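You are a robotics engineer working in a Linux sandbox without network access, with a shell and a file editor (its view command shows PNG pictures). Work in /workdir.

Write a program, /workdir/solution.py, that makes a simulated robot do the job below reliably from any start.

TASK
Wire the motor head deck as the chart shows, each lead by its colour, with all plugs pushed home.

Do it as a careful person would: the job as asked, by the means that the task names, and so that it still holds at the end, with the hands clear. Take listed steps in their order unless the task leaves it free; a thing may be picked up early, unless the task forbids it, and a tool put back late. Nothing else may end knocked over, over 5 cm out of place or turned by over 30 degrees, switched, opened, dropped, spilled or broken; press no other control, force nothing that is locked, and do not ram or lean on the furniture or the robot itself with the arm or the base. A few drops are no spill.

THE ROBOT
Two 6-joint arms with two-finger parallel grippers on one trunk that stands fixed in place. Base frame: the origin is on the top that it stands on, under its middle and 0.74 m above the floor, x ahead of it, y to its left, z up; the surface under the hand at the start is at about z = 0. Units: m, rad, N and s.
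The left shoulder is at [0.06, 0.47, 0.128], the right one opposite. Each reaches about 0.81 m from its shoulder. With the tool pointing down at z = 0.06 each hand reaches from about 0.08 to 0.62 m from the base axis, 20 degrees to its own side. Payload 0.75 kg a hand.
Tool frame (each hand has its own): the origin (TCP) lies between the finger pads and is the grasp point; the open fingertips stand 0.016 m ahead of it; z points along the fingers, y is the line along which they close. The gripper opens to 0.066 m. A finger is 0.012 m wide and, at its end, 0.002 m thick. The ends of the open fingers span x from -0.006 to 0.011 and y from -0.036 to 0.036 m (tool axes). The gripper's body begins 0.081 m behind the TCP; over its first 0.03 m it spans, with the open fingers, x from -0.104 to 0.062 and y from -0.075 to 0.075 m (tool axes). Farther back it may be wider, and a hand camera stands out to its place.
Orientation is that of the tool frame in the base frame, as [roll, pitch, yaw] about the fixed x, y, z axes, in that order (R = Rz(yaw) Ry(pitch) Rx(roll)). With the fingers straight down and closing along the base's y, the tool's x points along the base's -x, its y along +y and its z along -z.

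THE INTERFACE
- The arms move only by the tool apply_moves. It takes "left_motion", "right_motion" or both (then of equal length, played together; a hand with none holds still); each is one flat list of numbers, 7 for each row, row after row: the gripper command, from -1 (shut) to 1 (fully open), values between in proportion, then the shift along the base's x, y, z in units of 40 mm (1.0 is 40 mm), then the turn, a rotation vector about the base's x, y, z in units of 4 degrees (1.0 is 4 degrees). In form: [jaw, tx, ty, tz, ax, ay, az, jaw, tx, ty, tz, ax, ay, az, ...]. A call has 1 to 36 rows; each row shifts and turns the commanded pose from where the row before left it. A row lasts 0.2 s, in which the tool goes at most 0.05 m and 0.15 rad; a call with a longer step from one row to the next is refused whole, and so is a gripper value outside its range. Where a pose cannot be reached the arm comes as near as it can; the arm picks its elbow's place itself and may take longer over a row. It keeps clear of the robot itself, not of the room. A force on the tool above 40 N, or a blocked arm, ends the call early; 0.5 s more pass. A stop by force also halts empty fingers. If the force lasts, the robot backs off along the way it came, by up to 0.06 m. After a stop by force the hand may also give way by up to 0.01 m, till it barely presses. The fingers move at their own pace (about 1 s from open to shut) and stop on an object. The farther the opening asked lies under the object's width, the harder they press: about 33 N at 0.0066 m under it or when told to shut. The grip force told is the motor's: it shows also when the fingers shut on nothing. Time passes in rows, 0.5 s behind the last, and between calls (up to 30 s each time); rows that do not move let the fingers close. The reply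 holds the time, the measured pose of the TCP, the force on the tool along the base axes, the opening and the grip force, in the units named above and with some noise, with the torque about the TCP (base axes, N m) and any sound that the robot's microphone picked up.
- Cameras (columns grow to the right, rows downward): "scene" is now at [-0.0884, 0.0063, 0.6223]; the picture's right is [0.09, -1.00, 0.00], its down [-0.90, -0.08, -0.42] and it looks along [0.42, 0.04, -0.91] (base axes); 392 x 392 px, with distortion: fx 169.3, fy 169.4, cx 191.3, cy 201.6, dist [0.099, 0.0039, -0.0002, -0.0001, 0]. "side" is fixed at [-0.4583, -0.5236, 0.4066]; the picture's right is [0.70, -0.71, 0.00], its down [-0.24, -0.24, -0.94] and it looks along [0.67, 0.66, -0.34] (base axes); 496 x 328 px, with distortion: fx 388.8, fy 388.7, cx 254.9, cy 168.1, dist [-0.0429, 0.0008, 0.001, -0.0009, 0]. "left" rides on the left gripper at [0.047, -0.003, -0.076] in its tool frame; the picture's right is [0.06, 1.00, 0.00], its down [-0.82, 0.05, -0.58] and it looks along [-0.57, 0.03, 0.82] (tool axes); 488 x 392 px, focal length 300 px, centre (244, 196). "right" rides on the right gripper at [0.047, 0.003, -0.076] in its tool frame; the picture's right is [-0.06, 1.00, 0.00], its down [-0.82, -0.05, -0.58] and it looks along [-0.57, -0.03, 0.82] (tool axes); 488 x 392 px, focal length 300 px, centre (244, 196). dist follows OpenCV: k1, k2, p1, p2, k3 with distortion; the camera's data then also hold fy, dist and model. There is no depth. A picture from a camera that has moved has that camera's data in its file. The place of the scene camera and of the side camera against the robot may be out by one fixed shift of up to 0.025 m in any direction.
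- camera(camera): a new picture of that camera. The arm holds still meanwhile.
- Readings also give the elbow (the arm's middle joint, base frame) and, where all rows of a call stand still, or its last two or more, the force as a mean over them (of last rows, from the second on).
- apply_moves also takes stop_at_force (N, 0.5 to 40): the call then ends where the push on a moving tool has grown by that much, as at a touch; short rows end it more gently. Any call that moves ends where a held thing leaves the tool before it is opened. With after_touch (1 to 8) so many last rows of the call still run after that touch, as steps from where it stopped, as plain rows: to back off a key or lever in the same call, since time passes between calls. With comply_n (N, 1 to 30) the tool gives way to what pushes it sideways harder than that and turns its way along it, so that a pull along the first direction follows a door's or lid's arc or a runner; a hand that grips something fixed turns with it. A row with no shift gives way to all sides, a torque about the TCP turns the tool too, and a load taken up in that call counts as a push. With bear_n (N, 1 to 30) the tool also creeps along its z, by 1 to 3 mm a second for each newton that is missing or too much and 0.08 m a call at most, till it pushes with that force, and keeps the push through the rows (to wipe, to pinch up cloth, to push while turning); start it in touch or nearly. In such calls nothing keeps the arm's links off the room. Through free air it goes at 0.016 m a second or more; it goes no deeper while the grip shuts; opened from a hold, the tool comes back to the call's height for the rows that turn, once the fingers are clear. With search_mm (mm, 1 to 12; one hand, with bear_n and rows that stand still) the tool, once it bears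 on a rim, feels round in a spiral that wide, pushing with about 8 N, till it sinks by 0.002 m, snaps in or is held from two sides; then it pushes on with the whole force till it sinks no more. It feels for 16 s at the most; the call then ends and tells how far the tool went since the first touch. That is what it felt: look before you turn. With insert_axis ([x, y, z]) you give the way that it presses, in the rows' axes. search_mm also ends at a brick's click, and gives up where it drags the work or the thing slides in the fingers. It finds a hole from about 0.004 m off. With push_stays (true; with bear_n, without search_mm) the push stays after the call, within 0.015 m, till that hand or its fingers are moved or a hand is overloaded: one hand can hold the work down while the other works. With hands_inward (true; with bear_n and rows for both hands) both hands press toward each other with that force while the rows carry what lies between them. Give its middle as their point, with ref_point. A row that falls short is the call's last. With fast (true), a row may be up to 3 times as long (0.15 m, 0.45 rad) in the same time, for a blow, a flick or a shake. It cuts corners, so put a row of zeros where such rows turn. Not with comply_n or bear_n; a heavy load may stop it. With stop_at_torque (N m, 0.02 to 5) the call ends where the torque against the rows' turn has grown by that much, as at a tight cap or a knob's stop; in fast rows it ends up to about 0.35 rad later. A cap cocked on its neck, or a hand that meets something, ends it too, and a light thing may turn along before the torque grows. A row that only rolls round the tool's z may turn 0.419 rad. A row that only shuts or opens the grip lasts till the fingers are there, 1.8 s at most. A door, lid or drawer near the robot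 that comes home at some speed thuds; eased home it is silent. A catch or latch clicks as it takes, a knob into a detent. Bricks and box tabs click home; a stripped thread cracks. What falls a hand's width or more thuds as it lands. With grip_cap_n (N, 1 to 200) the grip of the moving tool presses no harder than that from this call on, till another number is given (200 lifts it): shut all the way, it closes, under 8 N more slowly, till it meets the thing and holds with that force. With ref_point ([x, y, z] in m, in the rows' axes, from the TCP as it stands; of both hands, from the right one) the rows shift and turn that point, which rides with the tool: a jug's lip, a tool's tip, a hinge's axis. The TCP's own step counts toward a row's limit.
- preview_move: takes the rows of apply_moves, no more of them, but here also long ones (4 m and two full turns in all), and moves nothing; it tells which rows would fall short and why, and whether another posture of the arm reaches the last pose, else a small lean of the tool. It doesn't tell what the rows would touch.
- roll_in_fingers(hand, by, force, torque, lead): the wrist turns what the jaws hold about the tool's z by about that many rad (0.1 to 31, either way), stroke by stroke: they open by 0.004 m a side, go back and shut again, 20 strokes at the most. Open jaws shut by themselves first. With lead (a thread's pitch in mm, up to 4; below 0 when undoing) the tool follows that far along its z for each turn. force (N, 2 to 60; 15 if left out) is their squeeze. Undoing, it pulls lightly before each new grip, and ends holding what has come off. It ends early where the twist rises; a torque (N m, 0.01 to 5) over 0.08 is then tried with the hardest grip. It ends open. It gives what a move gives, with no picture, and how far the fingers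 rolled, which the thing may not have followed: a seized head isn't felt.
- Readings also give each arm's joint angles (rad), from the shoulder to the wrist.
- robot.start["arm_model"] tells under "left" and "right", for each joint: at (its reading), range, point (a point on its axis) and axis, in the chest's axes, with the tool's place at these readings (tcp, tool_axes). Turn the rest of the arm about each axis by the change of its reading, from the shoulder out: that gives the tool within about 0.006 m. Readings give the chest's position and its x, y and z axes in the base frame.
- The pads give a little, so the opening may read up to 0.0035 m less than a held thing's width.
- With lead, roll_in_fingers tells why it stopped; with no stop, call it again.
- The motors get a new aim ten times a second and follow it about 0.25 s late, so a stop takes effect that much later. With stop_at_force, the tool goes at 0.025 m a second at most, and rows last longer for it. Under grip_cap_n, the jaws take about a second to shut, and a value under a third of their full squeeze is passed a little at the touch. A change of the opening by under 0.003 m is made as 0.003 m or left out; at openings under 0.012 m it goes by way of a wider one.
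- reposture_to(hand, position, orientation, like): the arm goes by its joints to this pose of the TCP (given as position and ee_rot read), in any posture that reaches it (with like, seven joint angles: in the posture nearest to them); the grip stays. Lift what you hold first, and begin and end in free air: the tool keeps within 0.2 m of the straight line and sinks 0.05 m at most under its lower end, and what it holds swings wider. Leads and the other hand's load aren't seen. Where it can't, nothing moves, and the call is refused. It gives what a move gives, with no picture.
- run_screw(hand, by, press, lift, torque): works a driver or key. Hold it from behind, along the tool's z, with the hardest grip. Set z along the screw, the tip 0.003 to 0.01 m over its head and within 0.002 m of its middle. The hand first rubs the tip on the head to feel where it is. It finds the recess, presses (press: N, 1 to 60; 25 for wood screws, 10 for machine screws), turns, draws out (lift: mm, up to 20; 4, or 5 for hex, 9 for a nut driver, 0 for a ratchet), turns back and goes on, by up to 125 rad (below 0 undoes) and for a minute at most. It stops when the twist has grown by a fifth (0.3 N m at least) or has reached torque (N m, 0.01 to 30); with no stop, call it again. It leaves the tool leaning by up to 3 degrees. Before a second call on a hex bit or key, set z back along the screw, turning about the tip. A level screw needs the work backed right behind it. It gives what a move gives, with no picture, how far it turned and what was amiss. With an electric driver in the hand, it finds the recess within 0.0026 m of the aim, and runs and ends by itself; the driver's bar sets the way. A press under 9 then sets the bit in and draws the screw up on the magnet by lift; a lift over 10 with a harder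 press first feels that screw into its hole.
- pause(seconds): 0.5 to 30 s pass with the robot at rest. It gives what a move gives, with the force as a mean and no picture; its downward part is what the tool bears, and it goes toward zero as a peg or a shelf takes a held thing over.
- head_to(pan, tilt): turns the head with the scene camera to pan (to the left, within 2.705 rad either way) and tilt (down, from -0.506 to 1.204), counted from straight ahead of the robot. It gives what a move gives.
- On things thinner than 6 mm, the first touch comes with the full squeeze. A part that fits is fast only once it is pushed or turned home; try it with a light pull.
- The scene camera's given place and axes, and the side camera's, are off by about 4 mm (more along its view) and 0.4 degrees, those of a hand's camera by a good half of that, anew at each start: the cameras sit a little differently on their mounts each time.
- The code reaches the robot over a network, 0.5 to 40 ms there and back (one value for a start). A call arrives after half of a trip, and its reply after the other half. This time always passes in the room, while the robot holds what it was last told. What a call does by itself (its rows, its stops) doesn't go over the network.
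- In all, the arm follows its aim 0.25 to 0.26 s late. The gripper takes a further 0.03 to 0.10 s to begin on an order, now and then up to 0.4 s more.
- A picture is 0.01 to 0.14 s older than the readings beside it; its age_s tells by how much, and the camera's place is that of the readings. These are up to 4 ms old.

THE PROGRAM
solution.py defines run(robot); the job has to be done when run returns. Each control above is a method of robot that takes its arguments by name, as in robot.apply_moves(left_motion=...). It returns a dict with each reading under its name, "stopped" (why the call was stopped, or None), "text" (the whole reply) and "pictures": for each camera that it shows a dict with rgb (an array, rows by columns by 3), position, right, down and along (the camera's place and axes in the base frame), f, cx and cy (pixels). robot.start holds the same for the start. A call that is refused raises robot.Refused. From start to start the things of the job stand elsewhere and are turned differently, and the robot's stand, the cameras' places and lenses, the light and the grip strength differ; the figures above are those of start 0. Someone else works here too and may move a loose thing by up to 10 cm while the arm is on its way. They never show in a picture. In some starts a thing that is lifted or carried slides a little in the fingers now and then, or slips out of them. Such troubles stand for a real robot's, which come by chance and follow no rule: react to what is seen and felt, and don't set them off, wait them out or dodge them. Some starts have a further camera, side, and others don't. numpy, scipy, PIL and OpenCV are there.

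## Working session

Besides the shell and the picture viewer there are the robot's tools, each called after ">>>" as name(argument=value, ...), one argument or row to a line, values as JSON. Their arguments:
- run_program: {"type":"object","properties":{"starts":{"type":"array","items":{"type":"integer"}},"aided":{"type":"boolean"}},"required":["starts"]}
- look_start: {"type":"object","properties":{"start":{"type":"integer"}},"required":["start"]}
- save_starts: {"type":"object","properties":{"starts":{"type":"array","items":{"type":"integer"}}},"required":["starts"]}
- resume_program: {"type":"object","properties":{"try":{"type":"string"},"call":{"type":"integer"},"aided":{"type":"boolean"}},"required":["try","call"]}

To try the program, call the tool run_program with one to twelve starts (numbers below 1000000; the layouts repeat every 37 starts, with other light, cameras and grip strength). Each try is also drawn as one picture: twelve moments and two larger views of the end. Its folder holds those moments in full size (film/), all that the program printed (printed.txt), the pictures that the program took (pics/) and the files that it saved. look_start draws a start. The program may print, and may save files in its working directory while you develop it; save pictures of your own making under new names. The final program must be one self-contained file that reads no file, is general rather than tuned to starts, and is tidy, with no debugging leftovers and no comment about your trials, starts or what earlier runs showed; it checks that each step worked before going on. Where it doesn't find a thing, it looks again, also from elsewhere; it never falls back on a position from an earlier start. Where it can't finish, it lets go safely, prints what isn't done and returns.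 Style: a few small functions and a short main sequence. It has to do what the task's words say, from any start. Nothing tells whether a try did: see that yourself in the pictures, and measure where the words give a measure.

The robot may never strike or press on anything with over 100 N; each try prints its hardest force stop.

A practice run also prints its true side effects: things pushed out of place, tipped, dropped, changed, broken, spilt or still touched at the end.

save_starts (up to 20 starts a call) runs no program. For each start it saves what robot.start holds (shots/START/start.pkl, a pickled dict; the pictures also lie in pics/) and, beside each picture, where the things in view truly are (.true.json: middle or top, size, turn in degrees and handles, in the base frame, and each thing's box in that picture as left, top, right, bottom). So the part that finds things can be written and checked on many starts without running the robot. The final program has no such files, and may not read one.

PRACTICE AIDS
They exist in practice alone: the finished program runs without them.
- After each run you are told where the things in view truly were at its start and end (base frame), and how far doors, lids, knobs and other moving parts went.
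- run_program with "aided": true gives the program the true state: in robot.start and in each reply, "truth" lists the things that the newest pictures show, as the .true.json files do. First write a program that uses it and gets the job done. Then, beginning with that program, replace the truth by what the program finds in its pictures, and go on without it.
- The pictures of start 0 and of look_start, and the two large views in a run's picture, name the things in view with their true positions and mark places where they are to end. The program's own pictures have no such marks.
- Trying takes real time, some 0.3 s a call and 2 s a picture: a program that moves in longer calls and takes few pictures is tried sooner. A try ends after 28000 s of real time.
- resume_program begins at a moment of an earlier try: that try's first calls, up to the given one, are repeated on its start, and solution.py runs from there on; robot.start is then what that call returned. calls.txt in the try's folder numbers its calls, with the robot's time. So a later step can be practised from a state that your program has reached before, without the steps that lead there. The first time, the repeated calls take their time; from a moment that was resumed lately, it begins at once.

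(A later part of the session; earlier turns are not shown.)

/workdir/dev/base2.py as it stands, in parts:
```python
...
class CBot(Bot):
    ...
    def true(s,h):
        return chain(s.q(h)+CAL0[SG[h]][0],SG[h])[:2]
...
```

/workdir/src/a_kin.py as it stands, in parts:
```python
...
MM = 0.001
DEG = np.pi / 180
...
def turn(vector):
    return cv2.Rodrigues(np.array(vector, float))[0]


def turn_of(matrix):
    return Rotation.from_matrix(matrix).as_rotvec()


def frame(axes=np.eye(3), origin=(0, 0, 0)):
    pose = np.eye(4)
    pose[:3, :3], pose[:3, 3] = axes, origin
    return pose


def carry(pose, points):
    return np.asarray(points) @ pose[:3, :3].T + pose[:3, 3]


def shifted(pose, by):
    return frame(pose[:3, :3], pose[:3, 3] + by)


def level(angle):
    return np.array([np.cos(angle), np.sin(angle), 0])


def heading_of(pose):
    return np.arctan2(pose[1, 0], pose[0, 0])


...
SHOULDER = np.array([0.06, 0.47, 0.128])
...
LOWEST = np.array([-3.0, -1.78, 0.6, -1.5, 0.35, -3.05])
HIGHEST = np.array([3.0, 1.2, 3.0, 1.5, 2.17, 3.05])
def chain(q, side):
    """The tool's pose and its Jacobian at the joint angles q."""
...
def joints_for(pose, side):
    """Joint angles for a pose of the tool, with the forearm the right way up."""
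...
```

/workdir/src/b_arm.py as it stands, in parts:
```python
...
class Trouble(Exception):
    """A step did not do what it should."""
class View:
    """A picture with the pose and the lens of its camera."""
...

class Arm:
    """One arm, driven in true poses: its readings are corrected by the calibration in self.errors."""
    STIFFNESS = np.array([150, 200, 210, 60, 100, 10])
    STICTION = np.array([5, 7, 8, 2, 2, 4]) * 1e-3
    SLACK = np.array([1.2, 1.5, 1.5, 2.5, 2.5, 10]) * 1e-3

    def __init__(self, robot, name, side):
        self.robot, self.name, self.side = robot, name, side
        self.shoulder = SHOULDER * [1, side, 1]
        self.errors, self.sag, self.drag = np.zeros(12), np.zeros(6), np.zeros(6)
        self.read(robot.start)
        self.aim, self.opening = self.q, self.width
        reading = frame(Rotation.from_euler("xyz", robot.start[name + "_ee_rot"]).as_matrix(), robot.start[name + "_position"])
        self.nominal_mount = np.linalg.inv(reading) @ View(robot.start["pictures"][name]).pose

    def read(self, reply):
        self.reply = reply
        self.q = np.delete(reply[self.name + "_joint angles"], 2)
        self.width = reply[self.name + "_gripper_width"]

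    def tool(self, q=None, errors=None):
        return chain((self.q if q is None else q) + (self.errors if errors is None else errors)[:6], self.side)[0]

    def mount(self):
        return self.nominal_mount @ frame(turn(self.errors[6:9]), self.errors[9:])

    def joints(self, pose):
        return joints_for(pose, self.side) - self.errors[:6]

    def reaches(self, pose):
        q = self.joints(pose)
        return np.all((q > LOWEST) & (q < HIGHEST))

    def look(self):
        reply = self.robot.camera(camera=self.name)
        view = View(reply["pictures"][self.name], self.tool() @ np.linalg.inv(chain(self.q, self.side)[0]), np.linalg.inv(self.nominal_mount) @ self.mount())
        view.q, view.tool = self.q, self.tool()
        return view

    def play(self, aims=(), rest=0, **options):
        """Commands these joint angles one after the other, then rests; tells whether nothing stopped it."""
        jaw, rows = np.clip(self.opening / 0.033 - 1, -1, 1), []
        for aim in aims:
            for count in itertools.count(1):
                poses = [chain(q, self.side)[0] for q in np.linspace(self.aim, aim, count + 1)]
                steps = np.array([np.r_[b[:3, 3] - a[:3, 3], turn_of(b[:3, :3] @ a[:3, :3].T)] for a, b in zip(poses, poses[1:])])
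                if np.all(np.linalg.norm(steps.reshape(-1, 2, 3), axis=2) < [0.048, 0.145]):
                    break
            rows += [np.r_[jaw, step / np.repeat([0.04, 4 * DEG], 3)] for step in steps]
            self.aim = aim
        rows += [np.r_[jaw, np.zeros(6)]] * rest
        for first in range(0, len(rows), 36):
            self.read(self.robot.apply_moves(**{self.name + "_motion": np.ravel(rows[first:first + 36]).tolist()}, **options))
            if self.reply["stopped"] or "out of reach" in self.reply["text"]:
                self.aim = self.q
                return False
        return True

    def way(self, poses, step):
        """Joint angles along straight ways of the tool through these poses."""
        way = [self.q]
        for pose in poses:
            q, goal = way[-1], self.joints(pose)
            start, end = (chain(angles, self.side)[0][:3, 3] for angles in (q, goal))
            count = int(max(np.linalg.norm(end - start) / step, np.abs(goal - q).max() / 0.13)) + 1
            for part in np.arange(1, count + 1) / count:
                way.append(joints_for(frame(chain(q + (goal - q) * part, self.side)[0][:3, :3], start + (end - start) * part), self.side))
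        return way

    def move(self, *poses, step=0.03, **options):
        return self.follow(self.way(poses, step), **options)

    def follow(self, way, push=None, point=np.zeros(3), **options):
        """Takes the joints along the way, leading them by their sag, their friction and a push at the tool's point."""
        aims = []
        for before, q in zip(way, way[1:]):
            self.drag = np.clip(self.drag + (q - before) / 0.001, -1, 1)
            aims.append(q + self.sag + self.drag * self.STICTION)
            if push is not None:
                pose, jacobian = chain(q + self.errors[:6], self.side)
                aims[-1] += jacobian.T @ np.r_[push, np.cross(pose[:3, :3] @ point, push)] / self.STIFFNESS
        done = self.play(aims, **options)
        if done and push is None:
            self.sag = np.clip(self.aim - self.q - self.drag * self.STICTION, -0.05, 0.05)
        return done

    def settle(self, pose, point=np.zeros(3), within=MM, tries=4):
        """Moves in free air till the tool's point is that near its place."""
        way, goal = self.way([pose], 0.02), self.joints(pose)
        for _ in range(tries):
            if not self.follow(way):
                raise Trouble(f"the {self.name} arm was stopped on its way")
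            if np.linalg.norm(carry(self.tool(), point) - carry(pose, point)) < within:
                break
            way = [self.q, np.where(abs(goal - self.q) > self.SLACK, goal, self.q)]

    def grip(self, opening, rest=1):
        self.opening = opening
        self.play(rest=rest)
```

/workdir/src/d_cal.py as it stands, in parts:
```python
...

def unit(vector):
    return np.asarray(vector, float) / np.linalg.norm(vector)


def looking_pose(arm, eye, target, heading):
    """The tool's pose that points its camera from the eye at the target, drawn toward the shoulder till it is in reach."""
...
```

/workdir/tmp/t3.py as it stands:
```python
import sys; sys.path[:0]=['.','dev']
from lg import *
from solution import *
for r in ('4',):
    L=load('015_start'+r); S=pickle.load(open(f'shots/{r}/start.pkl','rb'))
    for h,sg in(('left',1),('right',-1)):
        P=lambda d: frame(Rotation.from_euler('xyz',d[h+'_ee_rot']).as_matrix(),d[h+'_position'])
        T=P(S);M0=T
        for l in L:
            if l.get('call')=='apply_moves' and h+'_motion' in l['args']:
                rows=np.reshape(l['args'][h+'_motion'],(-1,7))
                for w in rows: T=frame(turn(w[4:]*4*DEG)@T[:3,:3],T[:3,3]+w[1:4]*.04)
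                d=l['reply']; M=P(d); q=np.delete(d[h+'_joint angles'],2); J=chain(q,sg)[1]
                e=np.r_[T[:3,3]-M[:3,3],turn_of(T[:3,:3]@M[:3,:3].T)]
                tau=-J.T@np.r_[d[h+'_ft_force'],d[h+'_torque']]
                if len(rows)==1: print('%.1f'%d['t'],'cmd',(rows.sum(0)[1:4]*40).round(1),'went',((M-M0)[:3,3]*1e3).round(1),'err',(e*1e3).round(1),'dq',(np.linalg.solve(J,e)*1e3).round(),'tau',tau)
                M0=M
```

```bash
cd /workdir; cp -r src src_v1; python3 - <<'E'
s=open('src/b_arm.py').read()
a=s.index("class Arm:")
s=s[:a]+'''class Arm:
    """One arm, driven in true poses: its readings are corrected by the calibration in self.errors."""
    STIFFNESS = np.array([150, 200, 210, 60, 100, 10])
    STICTION = np.array([5, 9, 8, 3.5, 3, 5]) * 1e-3
    SLACK = np.array([1.2, 1.5, 1.5, 2.5, 2.5, 10]) * 1e-3
    WEIGHT, WEIGHT_AT = 7.5 * Z, -0.144 * Z

    def __init__(self, robot, name, side):
        self.robot, self.name, self.side = robot, name, side
        self.shoulder = SHOULDER * [1, side, 1]
        self.errors, self.drag, self.heard = np.zeros(12), np.zeros(6), ""
        self.read(robot.start)
        self.command, self.opening = self.reading, self.width
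        self.nominal_mount = np.linalg.inv(self.reading) @ View(robot.start["pictures"][name]).pose
        self.retrim()

    def read(self, reply):
        self.reading = frame(Rotation.from_euler("xyz", reply[self.name + "_ee_rot"]).as_matrix(), reply[self.name + "_position"])
        self.width, self.force = reply[self.name + "_gripper_width"], np.array(reply[self.name + "_ft_force"])
        self.heard += reply.get("heard", "")
        rounded = np.delete(reply[self.name + "_joint angles"], 2)
        pose, jacobian = chain(rounded, self.side)
        self.q = rounded + np.clip(np.linalg.lstsq(jacobian, step_between(pose, self.reading))[0], -0.001, 0.001)

    def tool(self, q=None, errors=None):
        return chain((self.q if q is None else q) + (self.errors if errors is None else errors)[:6], self.side)[0]

    def mount(self):
        return self.nominal_mount @ frame(turn(self.errors[6:9]), self.errors[9:])

    def joints(self, pose):
        return joints_for(pose, self.side) - self.errors[:6]

    def reaches(self, pose):
        q = self.joints(pose)
        return np.all((q > LOWEST) & (q < HIGHEST))

    def look(self):
        reply = self.robot.camera(camera=self.name)
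        view = View(reply["pictures"][self.name], self.tool() @ np.linalg.inv(chain(self.q, self.side)[0]), np.linalg.inv(self.nominal_mount) @ self.mount())
        view.q = self.q
        view.tool, view.mount = self.tool(), self.mount()  # dev
        return view

    def play(self, commands=(), rest=0, **options):
        """Commands these poses one after the other, then rests; tells whether nothing stopped it."""
        jaw, rows = np.clip(self.opening / 0.033 - 1, -1, 1), []
        for command in commands:
            step = step_between(self.command, command)
            count = int(max(np.linalg.norm(step[:3]) / 0.049, np.linalg.norm(step[3:]) / 0.148)) + 1
            rows += [np.r_[jaw, step / count / np.repeat([0.04, 4 * DEG], 3)]] * count
            self.command = command
        rows += [np.r_[jaw, np.zeros(6)]] * rest
        for first in range(0, len(rows), 36):
            reply = self.robot.apply_moves(**{self.name + "_motion": np.ravel(rows[first:first + 36]).tolist()}, **options)
            self.read(reply)
            if reply["stopped"] or "out of reach" in reply["text"] or "bear_n" in options:
                self.command, self.drag = self.reading, np.zeros(6)
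                self.retrim()
                return False
        return True

    def lead(self, q, push=np.zeros(3), point=np.zeros(3)):
        """The pose at which the soft joints must aim to stand at q against weight, friction and a push at the tool's point."""
        pose, jacobian = chain(q + self.errors[:6], self.side)
        load = sum(np.r_[force, np.cross(pose[:3, :3] @ at, force)] for force, at in ((self.WEIGHT, self.WEIGHT_AT), (push, point)))
        return chain(q + jacobian.T @ load / self.STIFFNESS + self.drag * self.STICTION, self.side)[0]

    def retrim(self):
        """Takes note of how far the command lies from what the arm, in free air, should need."""
        pose = self.lead(self.q)
        self.trim = pose[:3, :3].T @ self.command[:3, :3], self.command[:3, 3] - pose[:3, 3]

    def way(self, poses, step):
        """Joint angles along straight ways of the tool through these poses."""
        way = [self.q]
        for pose in poses:
            q, goal = way[-1], self.joints(pose)
            start, end = (chain(angles, self.side)[0][:3, 3] for angles in (q, goal))
            count = int(max(np.linalg.norm(end - start) / step, np.abs(goal - q).max() / 0.13)) + 1
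            for part in np.arange(1, count + 1) / count:
                way.append(joints_for(frame(chain(q + (goal - q) * part, self.side)[0][:3, :3], start + (end - start) * part), self.side))
        return way

    def follow(self, way, *push, **options):
        commands = []
        for before, q in zip(way, way[1:]):
            self.drag = np.clip(self.drag + (q - before) / 0.001, -1, 1)
            commands.append(shifted(self.lead(q, *push) @ frame(self.trim[0]), self.trim[1]))
        return self.play(commands, **options)

    def press(self, poses, force, point, step=0.03, **options):
        """Goes through the poses in touch with something, pushing with that force at the tool's point."""
        return self.follow(self.way(poses, step), force, point, **options)

    def move(self, *poses, step=0.035, way=None):
        if not self.follow(way or self.way(poses, step)):
            raise Trouble(f"the {self.name} arm was stopped on its way")
        self.retrim()

    def settle(self, pose, point, within=MM, tries=3):
        """Moves in free air till the tool's point is that near its place."""
        self.move(pose, step=0.02)
        goal = self.joints(pose)
        for _ in range(tries):
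            if np.linalg.norm(carry(self.tool(), point) - carry(pose, point)) > within:
                self.move(way=[self.q, np.where(abs(goal - self.q) > self.SLACK, goal, self.q)])

    def grip(self, opening, rest=1):
        self.opening = opening
        self.play(rest=rest)
'''
open('src/b_arm.py','w').write(s)
s=open('src/a_kin.py').read()
s=s.replace('''def level(angle):''','''def step_between(start, end):
    return np.r_[end[:3, 3] - start[:3, 3], turn_of(end[:3, :3] @ start[:3, :3].T)]


def unit(vector):
    return np.asarray(vector, float) / np.linalg.norm(vector)


def bearing(vector):
    return np.arctan2(vector[1], vector[0])


def level(angle):''')
s=s.replace('''def heading_of(pose):
    return np.arctan2(pose[1, 0], pose[0, 0])''','''def heading_of(pose):
    return bearing(pose[:, 0])''')
open('src/a_kin.py','w').write(s)
s=open('src/d_cal.py').read()
s=s.replace('''def unit(vector):
    return np.asarray(vector, float) / np.linalg.norm(vector)


''','')
open('src/d_cal.py','w').write(s)
E
python3 - <<'E'
import json,glob
d=json.load(open('/workdir/shots/2/pics/000_scene.true.json')) if glob.glob('/workdir/shots/2/pics/000_scene.true.json') else None
print(glob.glob('/workdir/shots/2/*'), glob.glob('/workdir/shots/2/pics/*')[:4])
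t=d['things'] if isinstance(d,dict) else d
for x in t[:30]:
    if 'lead' in x['name']: print(x)
E
cat dev/lay.py dev/t3.py; grep -n "search" -r runs/018_start2/calls.txt | head -3 | cut -c1-300
```

```text
['/workdir/shots/2/start.pkl', '/workdir/shots/2/pics'] ['/workdir/shots/2/pics/000_scene.png', '/workdir/shots/2/pics/000_left.json', '/workdir/shots/2/pics/000_left.png', '/workdir/shots/2/pics/000_side.true.json']
{'name': 'brown lead', 'centre': [0.31, 0.202, 0.002], 'corners': [[0.357, 0.179, 0.002], [0.36, 0.213, 0.002], [0.235, 0.221, 0.006], [0.253, 0.187, 0.006]], 'top_z': 0.006, 'box': [129, 206, 146, 233]}
{'name': 'black lead', 'centre': [0.238, -0.143, 0.002], 'corners': [[0.281, -0.178, 0.002], [0.29, -0.151, 0.002], [0.165, -0.11, 0.006], [0.165, -0.11, 0.006]], 'top_z': 0.006, 'box': [214, 219, 230, 248]}
{'name': 'blue lead', 'centre': [0.453, 0.25, 0.002], 'corners': [[0.499, 0.208, 0.002], [0.514, 0.236, 0.002], [0.384, 0.304, 0.006], [0.386, 0.264, 0.006]], 'top_z': 0.006, 'box': [117, 181, 143, 202]}
{'name': 'green lead', 'centre': [0.263, 0.337, 0.002], 'corners': [[0.229, 0.289, 0.006], [0.315, 0.348, 0.002], [0.296, 0.377, 0.002], [0.193, 0.305, 0.006]], 'top_z': 0.006, 'box': [91, 216, 111, 244]}
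{'name': 'red lead', 'centre': [0.242, -0.349, 0.002], 'corners': [[0.279, -0.403, 0.002], [0.298, -0.382, 0.002], [0.185, -0.282, 0.006], [0.179, -0.321, 0.006]], 'top_z': 0.006, 'box': [261, 217, 286, 245]}
{'name': 'white lead', 'centre': [0.431, -0.315, 0.002], 'corners': [[0.489, -0.335, 0.002], [0.493, -0.301, 0.002], [0.346, -0.298, 0.006], [0.365, -0.333, 0.006]], 'top_z': 0.006, 'box': [247, 183, 262, 208]}
from off import *
import json
class Rb: pass
def layout(s):
    st=pickle.load(open(f'/workdir/shots/{s}/start.pkl','rb')); r=Rb(); r.start=st
    arms=[Arm(r,'left',1),Arm(r,'right',-1)]; deck=rough_deck(View(st['pictures']['scene']))
    d=json.load(open(f'/workdir/shots/{s}/pics/000_scene.true.json')); d=d['things'] if isinstance(d,dict) else d
    plugs=[(t['name'].split()[0],frame(turn(((t['yaw']-180)%180+90)*DEG*Z),t['centre'])) for t in d if 'plug' in t['name']]
    return arms,deck,plugs
from lay import *
from collections import Counter
W={'brown':('MAINS L','SWITCH IN'),'black':('SWITCH OUT','BOARD L'),'blue':('MAINS N','BOARD N'),'green':('MAINS E','MOTOR E'),'red':('BOARD A','MOTOR A'),'white':('BOARD B','MOTOR B')}
C=Counter()
for s in range(24):
    arms,deck,plugs=layout(s); out=[]
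    for col,p in plugs:
        arm=arms[int(p[1,3]<deck[1,3])]; T=pick_pose(arm,deck,p)
        k=None if T is None else round(np.arcsin(T[2,0])/DEG); C[k]+=1
        if k is None: print(s,col,carry(np.linalg.inv(deck),p[:3,3]),heading_of(p)/DEG)
    for col,ss in W.items():
        arm=arms[col in ('black','red','white')]
        for n in ss:
            S=carry(deck,SOCKETS[n]); to=np.arctan2(*(arm.shoulder-S)[1::-1]); res='-'
            for b in (24,28,32,36,40,44,48,52):
                tip=held_pose(b*DEG,0*X)[:3,3]
                ok=[d for d in range(-90,91,15) if all(arm.reaches(hand_pose(to+d*DEG,-b*DEG,S+h*Z,tip)) for h in (-0.014,0.06)) and headroom(deck,hand_pose(to+d*DEG,-b*DEG,S-0.014*Z,tip))>0]
                if ok: res='%d:%d'%(b,len(ok)); break
            out.append('%-6s'%res)
    print('%2d'%s,*out)
print(C)
```

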